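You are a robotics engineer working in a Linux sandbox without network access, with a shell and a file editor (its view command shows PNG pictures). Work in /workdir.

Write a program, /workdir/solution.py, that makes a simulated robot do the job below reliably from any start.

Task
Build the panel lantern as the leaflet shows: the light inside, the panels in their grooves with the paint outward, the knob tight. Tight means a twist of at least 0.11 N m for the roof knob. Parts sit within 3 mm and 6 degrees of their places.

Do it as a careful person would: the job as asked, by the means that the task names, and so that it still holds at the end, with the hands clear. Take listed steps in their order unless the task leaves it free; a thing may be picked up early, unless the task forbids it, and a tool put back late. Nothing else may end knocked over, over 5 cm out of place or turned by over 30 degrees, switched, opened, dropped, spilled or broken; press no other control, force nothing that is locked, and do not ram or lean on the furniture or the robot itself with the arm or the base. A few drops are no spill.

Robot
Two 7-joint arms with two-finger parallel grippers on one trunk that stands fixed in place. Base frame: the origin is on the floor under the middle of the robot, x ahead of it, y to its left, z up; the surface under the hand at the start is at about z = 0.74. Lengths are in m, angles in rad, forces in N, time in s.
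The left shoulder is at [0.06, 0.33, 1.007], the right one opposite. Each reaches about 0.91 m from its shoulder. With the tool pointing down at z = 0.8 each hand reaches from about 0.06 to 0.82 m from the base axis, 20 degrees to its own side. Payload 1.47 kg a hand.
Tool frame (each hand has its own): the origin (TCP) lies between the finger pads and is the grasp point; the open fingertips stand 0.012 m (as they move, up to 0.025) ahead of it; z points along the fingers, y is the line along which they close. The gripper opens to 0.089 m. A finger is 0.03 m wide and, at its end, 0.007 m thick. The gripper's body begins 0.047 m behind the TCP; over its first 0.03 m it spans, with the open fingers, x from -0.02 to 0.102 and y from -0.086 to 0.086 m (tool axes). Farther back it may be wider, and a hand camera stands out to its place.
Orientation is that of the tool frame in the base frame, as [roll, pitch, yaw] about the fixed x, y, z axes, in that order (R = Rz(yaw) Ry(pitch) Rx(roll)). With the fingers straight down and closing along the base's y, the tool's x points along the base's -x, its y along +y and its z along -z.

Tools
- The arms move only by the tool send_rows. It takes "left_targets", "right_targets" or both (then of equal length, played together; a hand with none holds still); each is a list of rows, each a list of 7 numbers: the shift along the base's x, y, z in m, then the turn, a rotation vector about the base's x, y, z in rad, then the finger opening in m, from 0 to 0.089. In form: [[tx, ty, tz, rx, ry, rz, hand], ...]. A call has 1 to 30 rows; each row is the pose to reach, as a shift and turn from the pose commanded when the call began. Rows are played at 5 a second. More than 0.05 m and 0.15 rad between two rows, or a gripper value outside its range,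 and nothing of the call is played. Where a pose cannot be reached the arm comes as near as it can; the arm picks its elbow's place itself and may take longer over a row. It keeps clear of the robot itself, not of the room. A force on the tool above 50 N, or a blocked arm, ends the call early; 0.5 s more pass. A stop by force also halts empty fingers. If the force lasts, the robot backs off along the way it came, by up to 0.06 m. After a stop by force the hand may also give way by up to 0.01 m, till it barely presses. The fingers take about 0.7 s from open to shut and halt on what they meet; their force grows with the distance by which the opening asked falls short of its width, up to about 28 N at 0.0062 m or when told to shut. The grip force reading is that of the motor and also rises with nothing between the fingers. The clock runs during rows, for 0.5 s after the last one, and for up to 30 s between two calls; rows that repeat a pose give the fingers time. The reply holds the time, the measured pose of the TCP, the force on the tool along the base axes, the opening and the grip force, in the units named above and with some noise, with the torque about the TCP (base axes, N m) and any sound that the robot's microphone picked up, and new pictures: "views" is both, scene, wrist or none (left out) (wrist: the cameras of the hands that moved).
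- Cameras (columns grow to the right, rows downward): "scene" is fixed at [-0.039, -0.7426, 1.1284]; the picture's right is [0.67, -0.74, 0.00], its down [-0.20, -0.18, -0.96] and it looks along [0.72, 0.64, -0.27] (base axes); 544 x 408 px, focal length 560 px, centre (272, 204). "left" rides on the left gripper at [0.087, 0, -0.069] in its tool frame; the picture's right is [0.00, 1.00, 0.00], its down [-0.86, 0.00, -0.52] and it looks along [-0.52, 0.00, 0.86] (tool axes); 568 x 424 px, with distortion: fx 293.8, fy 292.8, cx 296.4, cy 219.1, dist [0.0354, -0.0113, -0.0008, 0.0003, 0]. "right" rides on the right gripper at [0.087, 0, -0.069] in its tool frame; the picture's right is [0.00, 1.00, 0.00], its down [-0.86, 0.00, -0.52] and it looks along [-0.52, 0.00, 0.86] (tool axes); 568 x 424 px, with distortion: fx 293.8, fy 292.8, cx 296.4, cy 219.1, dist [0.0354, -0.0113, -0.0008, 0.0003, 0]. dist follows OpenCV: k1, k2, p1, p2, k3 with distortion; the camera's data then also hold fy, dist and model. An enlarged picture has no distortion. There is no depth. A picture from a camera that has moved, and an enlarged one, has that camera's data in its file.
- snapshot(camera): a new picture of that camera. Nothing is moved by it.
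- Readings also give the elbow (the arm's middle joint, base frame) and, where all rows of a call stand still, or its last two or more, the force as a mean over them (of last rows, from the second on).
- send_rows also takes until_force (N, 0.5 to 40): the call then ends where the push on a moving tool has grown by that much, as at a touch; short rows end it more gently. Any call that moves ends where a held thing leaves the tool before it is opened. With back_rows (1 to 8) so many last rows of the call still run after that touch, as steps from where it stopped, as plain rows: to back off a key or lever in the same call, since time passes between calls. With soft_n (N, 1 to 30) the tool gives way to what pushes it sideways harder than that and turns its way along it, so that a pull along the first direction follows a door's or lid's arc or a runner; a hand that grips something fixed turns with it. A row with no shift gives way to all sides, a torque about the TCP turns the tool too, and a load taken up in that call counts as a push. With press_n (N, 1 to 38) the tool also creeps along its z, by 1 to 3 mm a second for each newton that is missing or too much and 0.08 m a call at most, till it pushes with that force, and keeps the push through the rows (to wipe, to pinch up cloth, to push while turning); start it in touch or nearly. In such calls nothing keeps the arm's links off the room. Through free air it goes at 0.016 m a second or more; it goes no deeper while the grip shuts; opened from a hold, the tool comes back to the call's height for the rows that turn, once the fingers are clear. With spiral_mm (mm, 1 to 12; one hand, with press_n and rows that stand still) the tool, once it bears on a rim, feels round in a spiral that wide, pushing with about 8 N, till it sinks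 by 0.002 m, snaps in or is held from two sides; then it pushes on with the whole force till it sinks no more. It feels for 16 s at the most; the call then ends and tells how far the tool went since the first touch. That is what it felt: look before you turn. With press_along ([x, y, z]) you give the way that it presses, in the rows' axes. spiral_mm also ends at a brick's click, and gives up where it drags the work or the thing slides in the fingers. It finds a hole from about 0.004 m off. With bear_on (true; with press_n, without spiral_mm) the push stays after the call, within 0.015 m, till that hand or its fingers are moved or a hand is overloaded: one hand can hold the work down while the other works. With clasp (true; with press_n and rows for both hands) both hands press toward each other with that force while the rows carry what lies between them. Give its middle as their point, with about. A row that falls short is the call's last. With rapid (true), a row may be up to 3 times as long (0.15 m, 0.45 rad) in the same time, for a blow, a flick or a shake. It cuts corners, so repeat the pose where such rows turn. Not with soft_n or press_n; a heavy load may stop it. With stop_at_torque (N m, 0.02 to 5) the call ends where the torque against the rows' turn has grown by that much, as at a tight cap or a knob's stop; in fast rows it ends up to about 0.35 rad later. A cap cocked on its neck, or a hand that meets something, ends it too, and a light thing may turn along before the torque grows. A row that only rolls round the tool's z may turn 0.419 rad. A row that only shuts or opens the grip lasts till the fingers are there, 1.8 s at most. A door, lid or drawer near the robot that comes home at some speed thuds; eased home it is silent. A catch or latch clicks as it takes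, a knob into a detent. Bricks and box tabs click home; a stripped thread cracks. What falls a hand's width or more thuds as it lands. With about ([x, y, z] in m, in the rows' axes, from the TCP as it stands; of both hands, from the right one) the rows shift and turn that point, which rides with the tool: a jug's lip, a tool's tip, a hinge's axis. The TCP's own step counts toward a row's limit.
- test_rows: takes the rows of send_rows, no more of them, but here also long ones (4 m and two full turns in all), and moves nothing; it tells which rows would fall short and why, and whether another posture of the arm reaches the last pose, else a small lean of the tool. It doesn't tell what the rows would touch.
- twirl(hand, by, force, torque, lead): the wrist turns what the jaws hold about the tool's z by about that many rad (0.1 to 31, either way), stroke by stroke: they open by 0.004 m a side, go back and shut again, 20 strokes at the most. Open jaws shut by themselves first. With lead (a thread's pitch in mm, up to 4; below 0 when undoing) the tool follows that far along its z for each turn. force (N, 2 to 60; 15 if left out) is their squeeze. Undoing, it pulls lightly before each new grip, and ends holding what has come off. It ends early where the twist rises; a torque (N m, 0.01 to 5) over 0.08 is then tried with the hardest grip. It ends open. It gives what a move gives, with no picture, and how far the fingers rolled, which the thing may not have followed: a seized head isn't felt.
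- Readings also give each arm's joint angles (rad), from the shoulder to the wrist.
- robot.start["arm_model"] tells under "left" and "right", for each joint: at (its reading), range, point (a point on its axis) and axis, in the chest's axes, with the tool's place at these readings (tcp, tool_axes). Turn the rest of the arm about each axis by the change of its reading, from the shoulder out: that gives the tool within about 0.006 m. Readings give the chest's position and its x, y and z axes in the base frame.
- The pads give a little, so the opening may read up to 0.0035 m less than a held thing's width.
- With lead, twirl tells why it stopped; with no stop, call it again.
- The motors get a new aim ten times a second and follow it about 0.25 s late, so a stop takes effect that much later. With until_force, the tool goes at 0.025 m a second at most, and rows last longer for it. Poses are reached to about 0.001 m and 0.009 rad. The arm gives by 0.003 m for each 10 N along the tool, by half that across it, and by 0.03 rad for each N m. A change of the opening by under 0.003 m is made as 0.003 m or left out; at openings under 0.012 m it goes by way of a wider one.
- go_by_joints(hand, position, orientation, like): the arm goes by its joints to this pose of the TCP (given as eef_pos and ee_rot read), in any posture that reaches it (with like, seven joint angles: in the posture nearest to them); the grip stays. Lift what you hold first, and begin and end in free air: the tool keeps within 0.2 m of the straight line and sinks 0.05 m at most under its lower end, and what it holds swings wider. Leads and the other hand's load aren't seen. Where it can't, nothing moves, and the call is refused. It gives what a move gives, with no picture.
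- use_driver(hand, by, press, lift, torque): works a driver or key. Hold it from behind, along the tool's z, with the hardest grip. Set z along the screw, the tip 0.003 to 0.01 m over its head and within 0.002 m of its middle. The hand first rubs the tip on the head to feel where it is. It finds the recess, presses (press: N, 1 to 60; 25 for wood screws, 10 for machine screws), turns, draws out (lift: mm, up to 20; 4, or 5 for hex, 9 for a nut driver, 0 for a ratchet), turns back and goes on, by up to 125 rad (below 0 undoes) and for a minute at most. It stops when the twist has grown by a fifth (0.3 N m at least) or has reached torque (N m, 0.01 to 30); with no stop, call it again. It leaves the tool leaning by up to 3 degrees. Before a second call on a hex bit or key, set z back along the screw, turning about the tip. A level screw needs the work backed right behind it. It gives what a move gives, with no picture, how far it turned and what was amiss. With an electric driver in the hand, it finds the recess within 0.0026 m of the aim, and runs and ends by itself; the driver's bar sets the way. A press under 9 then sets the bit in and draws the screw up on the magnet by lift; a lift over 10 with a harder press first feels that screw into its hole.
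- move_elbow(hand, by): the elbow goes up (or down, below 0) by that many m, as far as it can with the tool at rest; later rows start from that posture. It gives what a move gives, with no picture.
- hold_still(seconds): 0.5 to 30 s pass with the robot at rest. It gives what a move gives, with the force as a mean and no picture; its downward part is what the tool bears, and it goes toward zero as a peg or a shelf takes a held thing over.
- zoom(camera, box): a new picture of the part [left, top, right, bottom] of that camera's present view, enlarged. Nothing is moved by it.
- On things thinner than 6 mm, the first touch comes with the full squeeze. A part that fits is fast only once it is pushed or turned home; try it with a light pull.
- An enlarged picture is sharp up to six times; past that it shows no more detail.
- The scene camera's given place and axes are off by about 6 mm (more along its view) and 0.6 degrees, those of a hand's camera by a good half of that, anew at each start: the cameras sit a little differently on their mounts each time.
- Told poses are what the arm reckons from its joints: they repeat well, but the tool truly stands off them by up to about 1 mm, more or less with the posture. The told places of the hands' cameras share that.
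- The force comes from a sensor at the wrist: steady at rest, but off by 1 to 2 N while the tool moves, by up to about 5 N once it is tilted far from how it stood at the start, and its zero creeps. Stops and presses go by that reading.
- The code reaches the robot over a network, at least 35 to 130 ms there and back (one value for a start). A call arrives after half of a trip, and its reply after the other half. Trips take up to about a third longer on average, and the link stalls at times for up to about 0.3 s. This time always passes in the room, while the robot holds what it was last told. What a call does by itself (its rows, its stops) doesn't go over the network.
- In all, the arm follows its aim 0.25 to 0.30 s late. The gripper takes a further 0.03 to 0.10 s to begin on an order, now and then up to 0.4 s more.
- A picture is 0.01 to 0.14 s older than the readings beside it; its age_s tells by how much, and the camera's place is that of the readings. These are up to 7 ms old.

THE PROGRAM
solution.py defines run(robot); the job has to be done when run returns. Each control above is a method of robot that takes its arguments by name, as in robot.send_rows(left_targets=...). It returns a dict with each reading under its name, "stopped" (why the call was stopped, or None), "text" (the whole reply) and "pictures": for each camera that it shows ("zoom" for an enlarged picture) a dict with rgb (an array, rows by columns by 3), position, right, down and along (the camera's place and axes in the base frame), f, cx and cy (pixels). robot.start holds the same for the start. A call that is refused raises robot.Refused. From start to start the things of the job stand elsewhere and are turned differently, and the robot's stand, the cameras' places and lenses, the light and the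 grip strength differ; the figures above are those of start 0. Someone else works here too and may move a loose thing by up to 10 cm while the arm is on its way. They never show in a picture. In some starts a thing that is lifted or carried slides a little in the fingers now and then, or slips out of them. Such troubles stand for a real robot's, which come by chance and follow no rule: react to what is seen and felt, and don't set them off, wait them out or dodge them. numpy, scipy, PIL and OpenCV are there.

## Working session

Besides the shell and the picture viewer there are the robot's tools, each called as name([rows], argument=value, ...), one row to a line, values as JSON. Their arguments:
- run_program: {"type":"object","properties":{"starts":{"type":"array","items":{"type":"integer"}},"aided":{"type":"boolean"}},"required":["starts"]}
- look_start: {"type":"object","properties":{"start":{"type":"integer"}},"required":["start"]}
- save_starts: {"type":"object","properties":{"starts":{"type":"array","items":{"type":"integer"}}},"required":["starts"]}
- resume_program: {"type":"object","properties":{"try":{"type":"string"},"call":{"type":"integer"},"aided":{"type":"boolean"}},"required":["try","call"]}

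Start 0 reads:
time_s: 0.0
left_eef_pos: [0.429, 0.1739, 1.012]
left_ee_rot: [-3.14, 0.003, -3.14]
left_contact_force: [0.0, 0.0, 0.0]
left_ft_torque: [0.0, 0.0, 0.0]
left_finger_gap: 0.0888
left_grasp_force: 0.1
left_joint angles: [0.682, -0.269, -0.253, 2.182, -0.072, 1.218, -2.679]
left_elbow: [0.046, 0.3578, 1.3029]
right_eef_pos: [0.4665, -0.2235, 1.0107]
right_ee_rot: [3.142, 0.0, 3.14]
right_contact_force: [0.0, 0.0, 0.0]
right_ft_torque: [0.0, 0.0, 0.0]
right_finger_gap: 0.0888
right_grasp_force: 0.1
right_joint angles: [1.611, -0.548, -1.121, 2.091, -0.503, 1.342, -2.461]
right_elbow: [0.1119, -0.461, 1.269]
chest position: [0.0001, -0.0001, 1.0071]
chest axes: [[1.0, -0.0002, 0.0], [0.0002, 1.0, 0.0], [0.0, 0.0, 1.0]]
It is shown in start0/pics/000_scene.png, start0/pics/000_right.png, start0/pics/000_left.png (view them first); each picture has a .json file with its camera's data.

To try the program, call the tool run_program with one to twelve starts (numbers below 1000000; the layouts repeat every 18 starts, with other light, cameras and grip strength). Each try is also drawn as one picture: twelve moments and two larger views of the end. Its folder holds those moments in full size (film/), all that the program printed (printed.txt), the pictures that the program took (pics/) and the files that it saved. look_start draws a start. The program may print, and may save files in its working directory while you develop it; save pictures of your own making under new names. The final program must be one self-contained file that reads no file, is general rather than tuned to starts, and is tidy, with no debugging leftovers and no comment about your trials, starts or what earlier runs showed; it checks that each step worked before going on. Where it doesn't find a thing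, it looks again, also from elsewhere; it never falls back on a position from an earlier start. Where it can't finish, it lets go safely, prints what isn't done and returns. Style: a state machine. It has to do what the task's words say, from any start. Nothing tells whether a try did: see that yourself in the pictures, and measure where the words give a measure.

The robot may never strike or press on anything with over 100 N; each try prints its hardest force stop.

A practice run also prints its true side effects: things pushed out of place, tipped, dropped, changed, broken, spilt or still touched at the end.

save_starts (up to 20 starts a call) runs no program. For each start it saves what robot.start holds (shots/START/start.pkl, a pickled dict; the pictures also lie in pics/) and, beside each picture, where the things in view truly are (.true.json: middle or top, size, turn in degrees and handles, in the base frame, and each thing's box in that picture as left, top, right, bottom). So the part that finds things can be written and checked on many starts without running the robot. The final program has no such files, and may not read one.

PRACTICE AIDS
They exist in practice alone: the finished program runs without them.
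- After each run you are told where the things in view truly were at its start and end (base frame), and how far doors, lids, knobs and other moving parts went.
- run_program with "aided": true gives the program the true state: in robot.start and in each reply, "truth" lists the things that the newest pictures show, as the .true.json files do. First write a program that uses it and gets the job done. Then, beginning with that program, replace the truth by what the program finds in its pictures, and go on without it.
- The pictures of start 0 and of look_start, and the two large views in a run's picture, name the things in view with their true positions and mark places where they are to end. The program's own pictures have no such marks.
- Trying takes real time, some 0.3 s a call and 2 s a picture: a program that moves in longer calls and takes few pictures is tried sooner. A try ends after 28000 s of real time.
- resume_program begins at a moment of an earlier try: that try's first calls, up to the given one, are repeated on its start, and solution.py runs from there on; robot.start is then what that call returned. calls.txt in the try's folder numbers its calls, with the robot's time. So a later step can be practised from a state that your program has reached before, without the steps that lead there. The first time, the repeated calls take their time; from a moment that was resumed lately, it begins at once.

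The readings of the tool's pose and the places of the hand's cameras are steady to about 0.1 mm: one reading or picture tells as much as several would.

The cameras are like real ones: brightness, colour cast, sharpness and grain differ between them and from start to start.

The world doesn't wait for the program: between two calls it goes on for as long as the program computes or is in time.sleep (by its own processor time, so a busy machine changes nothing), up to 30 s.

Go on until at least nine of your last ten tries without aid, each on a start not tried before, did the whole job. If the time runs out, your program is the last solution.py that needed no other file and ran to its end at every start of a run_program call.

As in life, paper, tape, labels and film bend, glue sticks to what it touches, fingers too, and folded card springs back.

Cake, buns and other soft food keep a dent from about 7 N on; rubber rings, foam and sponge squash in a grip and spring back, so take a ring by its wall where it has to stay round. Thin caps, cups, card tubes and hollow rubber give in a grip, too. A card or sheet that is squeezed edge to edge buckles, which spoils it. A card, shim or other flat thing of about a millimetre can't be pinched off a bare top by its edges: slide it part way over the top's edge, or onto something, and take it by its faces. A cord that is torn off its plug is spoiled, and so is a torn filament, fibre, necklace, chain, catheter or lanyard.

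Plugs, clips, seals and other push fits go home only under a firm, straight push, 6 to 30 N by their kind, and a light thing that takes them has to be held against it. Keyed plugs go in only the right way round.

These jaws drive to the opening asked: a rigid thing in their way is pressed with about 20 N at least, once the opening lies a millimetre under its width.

```bash
cd /workdir && ls -laR . | head -50 && nproc && free -g && python3 -c "import cv2, scipy, numpy; print(cv2.__version__, scipy.__version__, numpy.__version__)"; for f in start0/pics/*.json; do echo $f; cat $f; echo; done
```

```text
.:
total 16
drwxr-xr-x  4 agent agent 4096 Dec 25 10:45 .
drwxr-xr-x 22 root  root  4096 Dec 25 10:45 ..
drwxr-xr-x  2 agent agent 4096 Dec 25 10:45 pics
drwxr-xr-x  3 agent agent 4096 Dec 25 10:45 start0

./pics:
total 8
drwxr-xr-x 2 agent agent 4096 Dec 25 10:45 .
drwxr-xr-x 4 agent agent 4096 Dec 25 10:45 ..

./start0:
total 12
drwxr-xr-x 3 agent agent 4096 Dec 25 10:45 .
drwxr-xr-x 4 agent agent 4096 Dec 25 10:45 ..
drwxr-xr-x 2 agent agent 4096 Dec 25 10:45 pics

./start0/pics:
total 992
drwxr-xr-x 2 agent agent   4096 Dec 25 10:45 .
drwxr-xr-x 3 agent agent   4096 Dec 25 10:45 ..
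-rw-r--r-- 1 agent agent    269 Jan  1  1970 000_left.json
-rw-r--r-- 1 agent agent 344942 Jan  1  1970 000_left.png
-rw-r--r-- 1 agent agent    277 Jan  1  1970 000_right.json
-rw-r--r-- 1 agent agent 310072 Jan  1  1970 000_right.png
-rw-r--r-- 1 agent agent    199 Jan  1  1970 000_scene.json
-rw-r--r-- 1 agent agent 335144 Jan  1  1970 000_scene.png
2
               total        used        free      shared  buff/cache   available
Mem:               3           0           3           0           0           3
Swap:              0           0           0
4.12.0 1.16.1 2.3.5
start0/pics/000_left.json
{"position": [0.342, 0.1738, 1.0813], "right": [-0.001, 1.0, -0.0022], "down": [0.8541, 0.002, 0.52], "along": [0.52, -0.0013, -0.8541], "f": 293.8, "cx": 296.4, "cy": 219.1, "fy": 292.8, "dist": [0.0354, -0.0113, -0.0008, 0.0003, 0], "model": "radial", "age_s": 0.028}
start0/pics/000_right.json
{"position": [0.3801, -0.2234, 1.0796], "right": [0.0016, 1.0, -0.0004], "down": [0.8558, -0.0011, 0.5173], "along": [0.5173, -0.0011, -0.8558], "f": 293.8, "cx": 296.4, "cy": 219.1, "fy": 292.8, "dist": [0.0354, -0.0113, -0.0008, 0.0003, 0], "model": "radial", "age_s": 0.029}
start0/pics/000_scene.json
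{"position": [-0.039, -0.7426, 1.1284], "right": [0.6676, -0.7445, 0.0], "down": [-0.2012, -0.1804, -0.9628], "along": [0.7168, 0.6428, -0.2702], "f": 560.5, "cx": 272.0, "cy": 204.0, "age_s": 0.054}
```

View /workdir/start0/pics/000_scene.png

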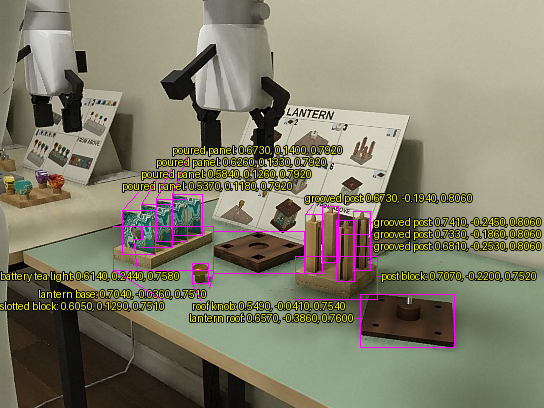

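View /workdir/start0/pics/000_right.png

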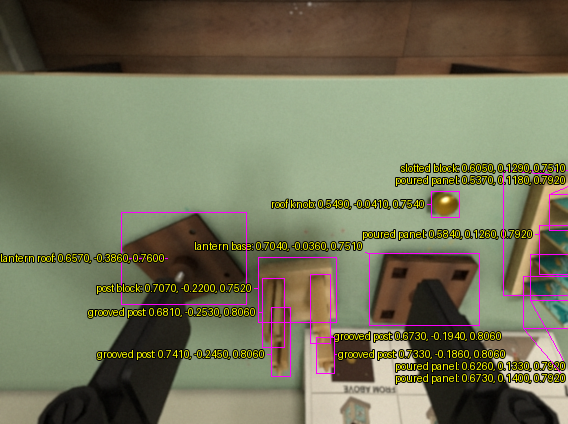

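View /workdir/start0/pics/000_left.png

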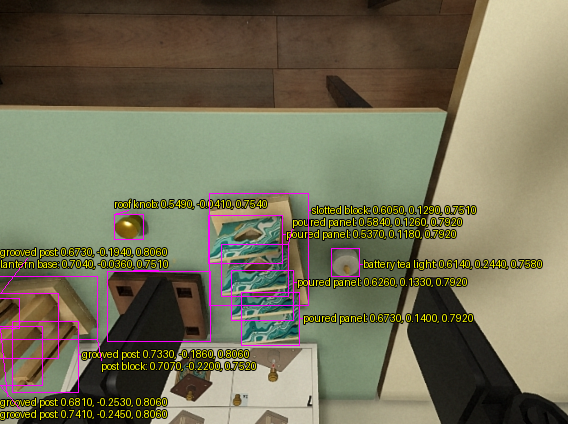

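save_starts(starts=[0,1,2,3,4,5,6,7,8,9,10,11,12,13,14,15,16,17])

```text
shots/0: start.pkl, pics/000_scene.true.json, pics/000_right.true.json, pics/000_left.true.json
shots/1: start.pkl, pics/000_scene.true.json, pics/000_right.true.json, pics/000_left.true.json
shots/2: start.pkl, pics/000_scene.true.json, pics/000_right.true.json, pics/000_left.true.json
shots/3: start.pkl, pics/000_scene.true.json, pics/000_right.true.json, pics/000_left.true.json
shots/4: start.pkl, pics/000_scene.true.json, pics/000_right.true.json, pics/000_left.true.json
shots/5: start.pkl, pics/000_scene.true.json, pics/000_right.true.json, pics/000_left.true.json
shots/6: start.pkl, pics/000_scene.true.json, pics/000_right.true.json, pics/000_left.true.json
shots/7: start.pkl, pics/000_scene.true.json, pics/000_right.true.json, pics/000_left.true.json
shots/8: start.pkl, pics/000_scene.true.json, pics/000_right.true.json, pics/000_left.true.json
shots/9: start.pkl, pics/000_scene.true.json, pics/000_right.true.json, pics/000_left.true.json
shots/10: start.pkl, pics/000_scene.true.json, pics/000_right.true.json, pics/000_left.true.json
shots/11: start.pkl, pics/000_scene.true.json, pics/000_right.true.json, pics/000_left.true.json
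shots/12: start.pkl, pics/000_scene.true.json, pics/000_right.true.json, pics/000_left.true.json
shots/13: start.pkl, pics/000_scene.true.json, pics/000_right.true.json, pics/000_left.true.json
shots/14: start.pkl, pics/000_scene.true.json, pics/000_right.true.json, pics/000_left.true.json
shots/15: start.pkl, pics/000_scene.true.json, pics/000_right.true.json, pics/000_left.true.json
shots/16: start.pkl, pics/000_scene.true.json, pics/000_right.true.json, pics/000_left.true.json
shots/17: start.pkl, pics/000_scene.true.json, pics/000_right.true.json, pics/000_left.true.json
```

```bash
cd /workdir && cat > solution.py <<'EOF'
import numpy as np, pickle
def run(robot):
    s = robot.start
    print({k:(v if k not in('pictures',) else list(v.keys())) for k,v in s.items()})
    for box in ([205,95,415,250],[260,100,360,175],[310,105,410,180],[230,140,330,215],[290,150,390,225],[210,170,310,245],[280,175,380,250],[105,185,225,275],[205,215,305,290],[280,200,400,300],[350,280,470,360],[180,255,228,291]):
        r = robot.zoom(camera='scene', box=box)
    print(r['text'], r.keys(), {k:(v.shape if k=='rgb' else v) for k,v in r['pictures']['zoom'].items()})
EOF
```

```text
(no output)
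```

run_program(starts=[0], aided=true)

```text
start 0: the program ran to its end; ended at 1 s after 12 calls; force stops 0; side effects: none; picture: runs/002_start0/film.png
truly, at the start (base frame, m): lantern base middle [0.704, -0.036, 0.751], turned 178.0 degrees; battery tea light middle [0.614, 0.244, 0.758], turned 39.0 degrees; grooved post middle [0.673, -0.194, 0.806], turned -82.0 degrees; grooved post middle [0.681, -0.253, 0.806], turned 98.0 degrees; grooved post middle [0.733, -0.186, 0.806], turned 8.0 degrees; grooved post middle [0.741, -0.245, 0.806], turned -172.0 degrees; poured panel middle [0.537, 0.118, 0.792], turned -81.0 degrees; poured panel middle [0.584, 0.126, 0.792], turned -81.0 degrees; poured panel middle [0.626, 0.133, 0.792], turned -81.0 degrees; poured panel middle [0.673, 0.14, 0.792], turned -81.0 degrees; lantern roof middle [0.657, -0.386, 0.76], turned 26.0 degrees; roof knob middle [0.549, -0.041, 0.754], turned -74.0 degrees; slotted block middle [0.605, 0.129, 0.751], turned -81.0 degrees; post block middle [0.707, -0.22, 0.752], turned -82.0 degrees
truly, at the end (base frame, m): lantern base middle [0.704, -0.036, 0.751], turned 178.0 degrees; battery tea light middle [0.614, 0.244, 0.758], turned 39.0 degrees; grooved post middle [0.673, -0.194, 0.806], turned -82.0 degrees; grooved post middle [0.681, -0.253, 0.806], turned 98.0 degrees; grooved post middle [0.733, -0.186, 0.806], turned 8.0 degrees; grooved post middle [0.741, -0.245, 0.806], turned -172.0 degrees; poured panel middle [0.537, 0.118, 0.792], turned -81.0 degrees; poured panel middle [0.584, 0.126, 0.792], turned -81.0 degrees; poured panel middle [0.626, 0.133, 0.792], turned -81.0 degrees; poured panel middle [0.673, 0.14, 0.792],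 turned -81.0 degrees; lantern roof middle [0.657, -0.386, 0.76], turned 26.0 degrees; roof knob middle [0.549, -0.041, 0.754], turned -74.0 degrees; slotted block middle [0.605, 0.129, 0.751], turned -81.0 degrees; post block middle [0.707, -0.22, 0.752], turned -82.0 degrees
'tilt': 0, 'foot_top_z': [0.74, 0.78]}, {'name': 'roof knob', 'centre': [0.549, -0.041, 0.754], 'size': [0.028, 0.028, 0.029], 'yaw': -74.0, 'tilt': 0, 'foot_top_z': [0.74, 0.769]}, {'name': 'slotted block', 'centre': [0.605, 0.129, 0.751], 'size': [0.1, 0.18, 0.022], 'yaw': -81.0, 'tilt': 0, 'foot_top_z': [0.74, 0.762]}, {'name': 'post block', 'centre': [0.707, -0.22, 0.752], 'size': [0.104, 0.104, 0.024], 'yaw': -82.0, 'tilt': 0, 'foot_top_z': [0.74, 0.764]}], 'pictures': ['scene', 'right', 'left'], 'arm_model': {'left': {'at': [0.68155, -0.26878, -0.2529, 2.18096, -0.07103, 1.21894, -2.67856], 'range': [[-3.05433, 3.05433], [-2.02458, 2.05949], [-3.05433, 3.05433], [-0.05236, 3.15905], [-3.05433, 3.05433], [-1.65806, 3.10669], [-3.05433, 3.05433]], 'point': [[0.06, 0.33, 0.0], [0.06, 0.33, 0.0], [-0.0004, 0.379, 0.2825], [0.0459, 0.3583, 0.296], [0.3602, 0.2081, 0.2516], [0.3602, 0.2081, 0.2516], [0.4285, 0.1741, 0.1548]], 'axis': [[0.0, 0.0, -1.0], [0.63, 0.7766, 0.0], [0.2062, -0.1673, -0.9641], [0.4227, 0.9038, -0.0664], [-0.8414, 0.4186, 0.3418], [0.4455, 0.8953, 0.0003], [-0.0029, 0.0011, 1.0]], 'slides': [False, False, False, False, False, False, False], 'tcp': [0.4289, 0.1739, 0.005], 'tool_axes': [[-1.0, -0.0013, -0.0029], [-0.0013, 1.0, -0.0011], [0.0029, -0.0011, -1.0]]}, 'right': {'at': [1.61024, -0.54838, -1.12033, 2.09021, -0.50248, 1.34216, -2.46144], 'range': [[-3.05433, 3.05433], [-2.02458, 2.05949], [-3.05433, 3.05433], [-0.05236, 3.15905], [-3.05433, 3.05433], [-1.65806, 3.10669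], [-3.05433, 3.05433]], 'point': [[0.06, -0.33, 0.0], [0.06, -0.33, 0.0], [0.066, -0.4826, 0.25], [0.1125, -0.4613, 0.262], [0.4075, -0.2712, 0.2505], [0.4075, -0.2712, 0.2505], [0.4667, -0.2235, 0.1535]], 'axis': [[0.0, 0.0, 1.0], [-0.9992, -0.0394, 0.0], [0.0205, -0.5209, 0.8534], [-0.4653, 0.7505, 0.4693], [0.7581, 0.6116, -0.2265], [-0.6279, 0.7783, 0.0003], [0.0, 0.0003, -1.0]], 'slides': [False, False, False, False, False, False, False], 'tcp': [0.4667, -0.2234, 0.0037], 'tool_axes': [[-1.0, 0.0013, 0.0], [0.0013, 1.0, 0.0003], [0.0, 0.0003, -1.0]]}}}
11.33 times; it has an f, cx and cy of its own dict_keys(['stopped', 'text', '11.33 times; it has an f, cx and cy of its own', 'truth', 'pictures']) {'position': array([-0.039 , -0.7426,  1.1284]), 'right': array([ 0.6676, -0.7445,  0.    ]), 'down': array([-0.2012, -0.1804, -0.9628]), 'along': array([ 0.7168,  0.6428, -0.2702]), 'f': 6352.2, 'cx': 1042.7, 'cy': -578.0, 'age_s': 0.056, 'rgb': (408, 544, 3)}
```

```bash
cd /workdir && ls -R runs/002_start0 | head -80; cat runs/002_start0/printed.txt | head -c 6000; echo; cat runs/002_start0/calls.txt; cat shots/0/pics/000_scene.true.json
```

```text
runs/002_start0:
calls.txt
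film
film.png
pics
printed.txt
solution.py

runs/002_start0/film:
00_0s.png
01_0s.png
02_0s.png
03_0s.png
04_0s.png
05_0s.png
06_1s.png
07_1s.png
08_1s.png
09_1s.png
10_1s.png
11_1s.png

runs/002_start0/pics:
000_left.json
000_left.png
000_right.json
000_right.png
000_scene.json
000_scene.png
001_zoom.json
001_zoom.png
002_zoom.json
002_zoom.png
003_zoom.json
003_zoom.png
004_zoom.json
004_zoom.png
005_zoom.json
005_zoom.png
006_zoom.json
006_zoom.png
007_zoom.json
007_zoom.png
008_zoom.json
008_zoom.png
009_zoom.json
009_zoom.png
010_zoom.json
010_zoom.png
011_zoom.json
011_zoom.png
012_zoom.json
012_zoom.png
{'stopped': None, 'text': 'time_s: 0.0\nleft_eef_pos: [0.429, 0.1739, 1.012]\nleft_ee_rot: [-3.14, 0.003, -3.14]\nleft_contact_force: [0.0, 0.0, 0.0]\nleft_ft_torque: [0.0, 0.0, 0.0]\nleft_finger_gap: 0.0888\nleft_grasp_force: 0.1\nleft_joint angles: [0.682, -0.269, -0.253, 2.182, -0.072, 1.218, -2.679]\nleft_elbow: [0.046, 0.3578, 1.3029]\nright_eef_pos: [0.4665, -0.2235, 1.0107]\nright_ee_rot: [3.142, 0.0, 3.14]\nright_contact_force: [0.0, 0.0, 0.0]\nright_ft_torque: [0.0, 0.0, 0.0]\nright_finger_gap: 0.0888\nright_grasp_force: 0.1\nright_joint angles: [1.611, -0.548, -1.121, 2.091, -0.503, 1.342, -2.461]\nright_elbow: [0.1119, -0.461, 1.269]\nchest position: [0.0001, -0.0001, 1.0071]\nchest axes: [[1.0, -0.0002, 0.0], [0.0002, 1.0, 0.0], [0.0, 0.0, 1.0]]', 'time_s': 0.0, 'left_eef_pos': [0.429, 0.1739, 1.012], 'left_ee_rot': [-3.14, 0.003, -3.14], 'left_contact_force': [0.0, 0.0, 0.0], 'left_ft_torque': [0.0, 0.0, 0.0], 'left_finger_gap': 0.0888, 'left_grasp_force': 0.1, 'left_joint angles': [0.682, -0.269, -0.253, 2.182, -0.072, 1.218, -2.679], 'left_elbow': [0.046, 0.3578, 1.3029], 'right_eef_pos': [0.4665, -0.2235, 1.0107], 'right_ee_rot': [3.142, 0.0, 3.14],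 'right_contact_force': [0.0, 0.0, 0.0], 'right_ft_torque': [0.0, 0.0, 0.0], 'right_finger_gap': 0.0888, 'right_grasp_force': 0.1, 'right_joint angles': [1.611, -0.548, -1.121, 2.091, -0.503, 1.342, -2.461], 'right_elbow': [0.1119, -0.461, 1.269], 'chest position': [0.0001, -0.0001, 1.0071], 'chest axes': [[1.0, -0.0002, 0.0], [0.0002, 1.0, 0.0], [0.0, 0.0, 1.0]], 'truth': [{'name': 'lantern base', 'centre': [0.704, -0.036, 0.751], 'size': [0.128, 0.128, 0.022], 'yaw': 178.0, 'tilt': 0, 'foot_top_z': [0.74, 0.762]}, {'name': 'battery tea light', 'centre': [0.614, 0.244, 0.758], 'size': [0.038, 0.038, 0.037], 'yaw': 39.0, 'tilt': 0, 'foot_top_z': [0.74, 0.777]}, {'name': 'grooved post', 'centre': [0.673, -0.194, 0.806], 'size': [0.02, 0.02, 0.116], 'yaw': -82.0, 'tilt': 0, 'foot_top_z': [0.748, 0.864]}, {'name': 'grooved post', 'centre': [0.681, -0.253, 0.806], 'size': [0.02, 0.02, 0.116], 'yaw': 98.0, 'tilt': 0, 'foot_top_z': [0.748, 0.864]}, {'name': 'grooved post', 'centre': [0.733, -0.186, 0.806], 'size': [0.02, 0.02, 0.116], 'yaw': 8.0, 'tilt': 0, 'foot_top_z': [0.748, 0.864]}, {'name': 'grooved post', 'centre': [0.741, -0.245, 0.806], 'size': [0.02, 0.02, 0.116], 'yaw': -172.0, 'tilt': 0, 'foot_top_z': [0.748, 0.864]}, {'name': 'poured panel', 'centre': [0.537, 0.118, 0.792], 'size': [0.075, 0.004, 0.088], 'yaw': -81.0, 'tilt': 1, 'foot_top_z': [0.748, 0.836]}, {'name': 'poured panel', 'centre': [0.584, 0.126, 0.792], 'size': [0.075, 0.004, 0.088], 'yaw': -81.0, 'tilt': 1, 'foot_top_z': [0.748, 0.836]}, {'name': 'poured panel', 'centre': [0.626, 0.133, 0.792], 'size': [0.075, 0.004, 0.088], 'yaw': -81.0, 'tilt': 1, 'foot_top_z': [0.748, 0.836]}, {'name': 'poured panel', 'centre': [0.673, 0.14, 0.792], 'size': [0.075, 0.004, 0.088], 'yaw': -81.0, 'tilt': 1, 'foot_top_z':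 [0.748, 0.836]}, {'name': 'lantern roof', 'centre': [0.657, -0.386, 0.76], 'size': [0.128, 0.128, 0.04], 'yaw': 26.0, 'tilt': 0, 'foot_top_z': [0.74, 0.78]}, {'name': 'roof knob', 'centre': [0.549, -0.041, 0.754], 'size': [0.028, 0.028, 0.029], 'yaw': -74.0, 'tilt': 0, 'foot_top_z': [0.74, 0.769]}, {'name': 'slotted block', 'centre': [0.605, 0.129, 0.751], 'size': [0.1, 0.18, 0.022], 'yaw': -81.0, 'tilt': 0, 'foot_top_z': [0.74, 0.762]}, {'name': 'post block', 'centre': [0.707, -0.22, 0.752], 'size': [0.104, 0.104, 0.024], 'yaw': -82.0, 'tilt': 0, 'foot_top_z': [0.74, 0.764]}], 'pictures': ['scene', 'right', 'left'], 'arm_model': {'left': {'at': [0.68155, -0.26878, -0.2529, 2.18096, -0.07103, 1.21894, -2.67856], 'range': [[-3.05433, 3.05433], [-2.02458, 2.05949], [-3.05433, 3.05433], [-0.05236, 3.15905], [-3.05433, 3.05433], [-1.65806, 3.10669], [-3.05433, 3.05433]], 'point': [[0.06, 0.33, 0.0], [0.06, 0.33, 0.0], [-0.0004, 0.379, 0.2825], [0.0459, 0.3583, 0.296], [0.3602, 0.2081, 0.2516], [0.3602, 0.2081, 0.2516], [0.4285, 0.1741, 0.1548]], 'axis': [[0.0, 0.0, -1.0], [0.63, 0.7766, 0.0], [0.2062, -0.1673, -0.9641], [0.4227, 0.9038, -0.0664], [-0.8414, 0.4186, 0.3418], [0.4455, 0.8953, 0.0003], [-0.0029, 0.0011, 1.0]], 'slides': [False, False, False, False, False, False, False], 'tcp': [0.4289, 0.1739, 0.005], 'tool_axes': [[-1.0, -0.0013, -0.0029], [-0.0013, 1.0, -0.0011], [0.0029, -0.0011, -1.0]]}, 'right': {'at': [1.61024, -0.54838, -1.12033, 2.09021, -0.50248, 1.34216, -2.46144], 'range': [[-3.05433, 3.05433], [-2.02458, 2.05949], [-3.05433, 3.05433], [-0.05236, 3.15905], [-3.05433, 3.05433], [-1.65806, 3.10669], [-3.05433, 3.05433]], 'point': [[0.06, -0.33, 0.0], [0.06, -0.33, 0.0], [0.066, -0.4826, 0.25], [0.1125, -0.4613, 0.262], [0.4075, -0.2712, 0.2505], [0.4075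, -0.2712, 0.2505], [0.4667, -0.2235, 0.1535]], 'axis': [[0.0, 0.0, 1.0], [-0.9992, -0.0394, 0.0], [0.0205, -0.5209, 0.8534], [-0.4653, 0.7505, 0.4693], [0.7581, 0.6116, -0.2265], [-0.6279, 0.7783, 0.0003], [0.0, 0.0003, -1.0]], 'slides': [False, False, False, False, False, False, False], 'tcp': [0.4667, -0.2234, 0.0037], 'tool_axes': [[-1.0, 0.0013, 0.0], [0.0013, 1.0, 0.0003], [0.0, 0.0003, -1.0]]}}}
11.33 times; it has an f, cx and cy of its own dict_keys(['stopped', 'text', '11.33 times; it has an f, cx and cy of its own', 'truth', 'pictures']) {'position': array([-0.039 , -0.7426,  1.1284]), 'right': array([ 0.6676, -0.7445,  0.    ]), 'down': array([-0.2012, -0.1804, -0.9628]), 'along': array([ 0.7168,  0.6428, -0.2702]), 'f': 6352.2, 'cx': 1042.7, 'cy': -578.0, 'age_s': 0.056, 'rgb': (408, 544, 3)}

1 0.1 s zoom
2 0.2 s zoom
3 0.3 s zoom
4 0.4 s zoom
5 0.5 s zoom
6 0.7 s zoom
7 0.8 s zoom
8 0.9 s zoom
9 1.0 s zoom
10 1.1 s zoom
11 1.2 s zoom
12 1.3 s zoom
{"time_s": 0.0, "things": [{"name": "lantern base", "centre": [0.704, -0.036, 0.751], "size": [0.128, 0.128, 0.022], "yaw": 178.0, "tilt": 0, "foot_top_z": [0.74, 0.762], "box": [213, 231, 304, 273]}, {"name": "battery tea light", "centre": [0.614, 0.244, 0.758], "size": [0.038, 0.038, 0.037], "yaw": 39.0, "tilt": 0, "foot_top_z": [0.74, 0.777], "box": [133, 226, 142, 239]}, {"name": "grooved post", "centre": [0.673, -0.194, 0.806], "size": [0.02, 0.02, 0.116], "yaw": -82.0, "tilt": 0, "foot_top_z": [0.748, 0.864], "box": [305, 214, 322, 273]}, {"name": "grooved post", "centre": [0.681, -0.253, 0.806], "size": [0.02, 0.02, 0.116], "yaw": 98.0, "tilt": 0, "foot_top_z": [0.748, 0.864], "box": [336, 220, 354, 281]}, {"name": "grooved post", "centre": [0.733, -0.186, 0.806], "size": [0.02, 0.02, 0.116], "yaw": 8.0, "tilt":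 0, "foot_top_z": [0.748, 0.864], "box": [322, 206, 338, 262]}, {"name": "grooved post", "centre": [0.741, -0.245, 0.806], "size": [0.02, 0.02, 0.116], "yaw": -172.0, "tilt": 0, "foot_top_z": [0.748, 0.864], "box": [353, 211, 370, 270]}, {"name": "poured panel", "centre": [0.537, 0.118, 0.792], "size": [0.075, 0.004, 0.088], "yaw": -81.0, "tilt": 1, "foot_top_z": [0.748, 0.836], "box": [122, 210, 155, 254]}, {"name": "poured panel", "centre": [0.584, 0.126, 0.792], "size": [0.075, 0.004, 0.088], "yaw": -81.0, "tilt": 1, "foot_top_z": [0.748, 0.836], "box": [141, 204, 172, 247]}, {"name": "poured panel", "centre": [0.626, 0.133, 0.792], "size": [0.075, 0.004, 0.088], "yaw": -81.0, "tilt": 1, "foot_top_z": [0.748, 0.836], "box": [156, 199, 187, 241]}, {"name": "poured panel", "centre": [0.673, 0.14, 0.792], "size": [0.075, 0.004, 0.088], "yaw": -81.0, "tilt": 1, "foot_top_z": [0.748, 0.836], "box": [172, 194, 202, 235]}, {"name": "lantern roof", "centre": [0.657, -0.386, 0.76], "size": [0.128, 0.128, 0.04], "yaw": 26.0, "tilt": 0, "foot_top_z": [0.74, 0.78], "box": [360, 294, 454, 347]}, {"name": "roof knob", "centre": [0.549, -0.041, 0.754], "size": [0.028, 0.028, 0.029], "yaw": -74.0, "tilt": 0, "foot_top_z": [0.74, 0.769], "box": [192, 263, 208, 283]}, {"name": "slotted block", "centre": [0.605, 0.129, 0.751], "size": [0.1, 0.18, 0.022], "yaw": -81.0, "tilt": 0, "foot_top_z": [0.74, 0.762], "box": [113, 226, 213, 270]}, {"name": "post block", "centre": [0.707, -0.22, 0.752], "size": [0.104, 0.104, 0.024], "yaw": -82.0, "tilt": 0, "foot_top_z": [0.74, 0.764], "box": [295, 256, 377, 299]}]}
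```

View /workdir/runs/002_start0/film.png

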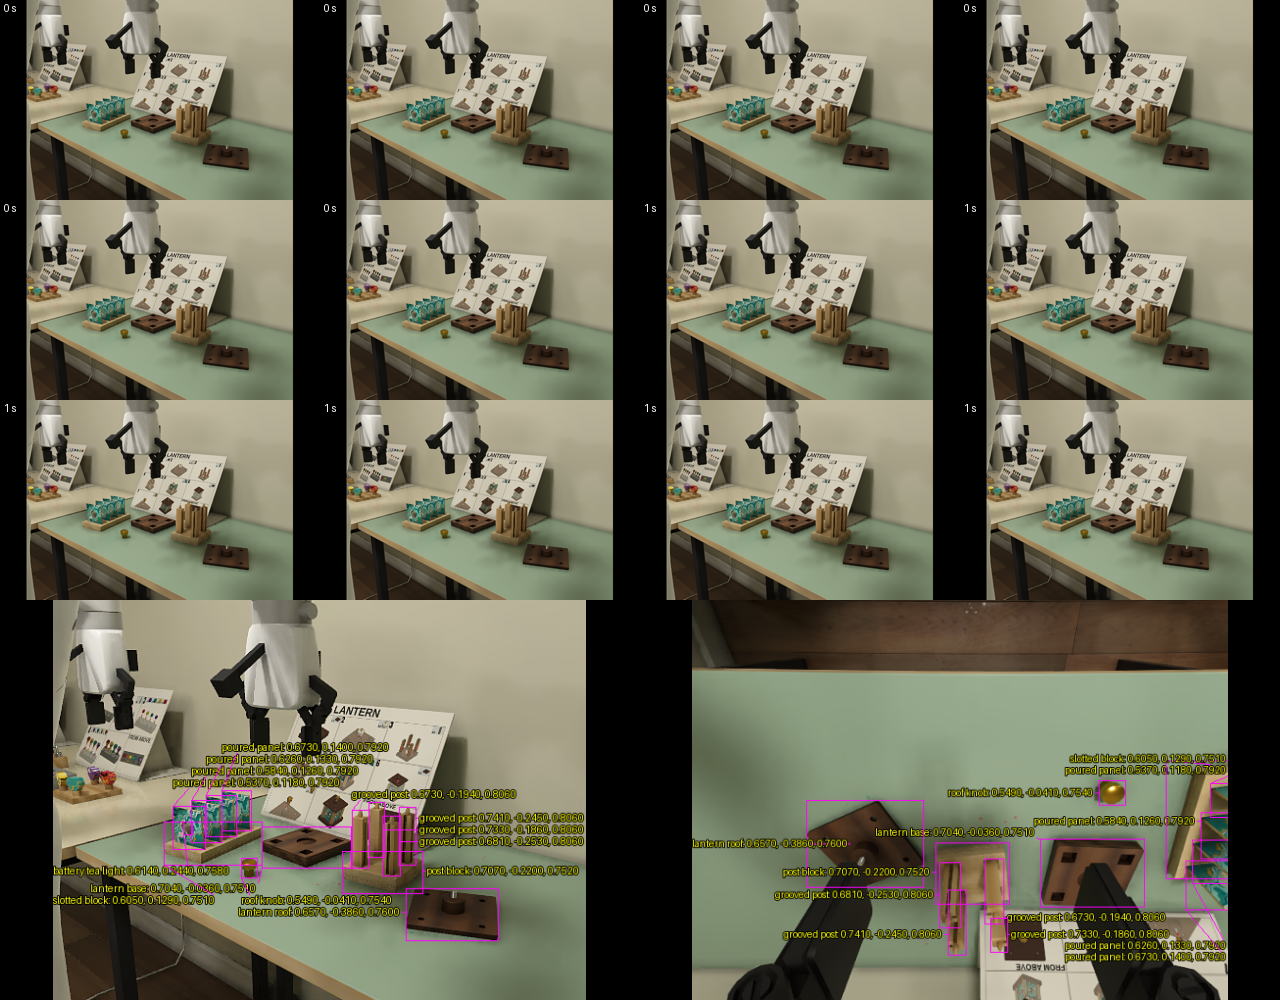

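```bash
cd /workdir && cat > mont.py <<'EOF'
import sys, cv2, numpy as np
def mont(files, out, cols=2, scale=1.0):
    ims=[cv2.imread(f) if isinstance(f,str) else f for f in files]
    ims=[cv2.resize(i,None,fx=scale,fy=scale,interpolation=cv2.INTER_CUBIC if scale>1 else cv2.INTER_AREA) if scale!=1 else i for i in ims]
    h=max(i.shape[0] for i in ims); w=max(i.shape[1] for i in ims)
    rows=(len(ims)+cols-1)//cols
    M=np.zeros((rows*h,cols*w,3),np.uint8)
    for k,i in enumerate(ims):
        M[k//cols*h:k//cols*h+i.shape[0],k%cols*w:k%cols*w+i.shape[1]]=i
    cv2.imwrite(out,M)
if __name__=='__main__':
    mont(sys.argv[4:],sys.argv[1],int(sys.argv[2]),float(sys.argv[3]))
EOF
P=runs/002_start0/pics; python3 mont.py pics/a.png 2 1.3 $P/001_zoom.png $P/002_zoom.png $P/003_zoom.png $P/005_zoom.png;  python3 mont.py pics/b.png 3 1 $P/006_zoom.png $P/007_zoom.png $P/008_zoom.png $P/009_zoom.png $P/010_zoom.png $P/011_zoom.png
```

```text
(no output)
```

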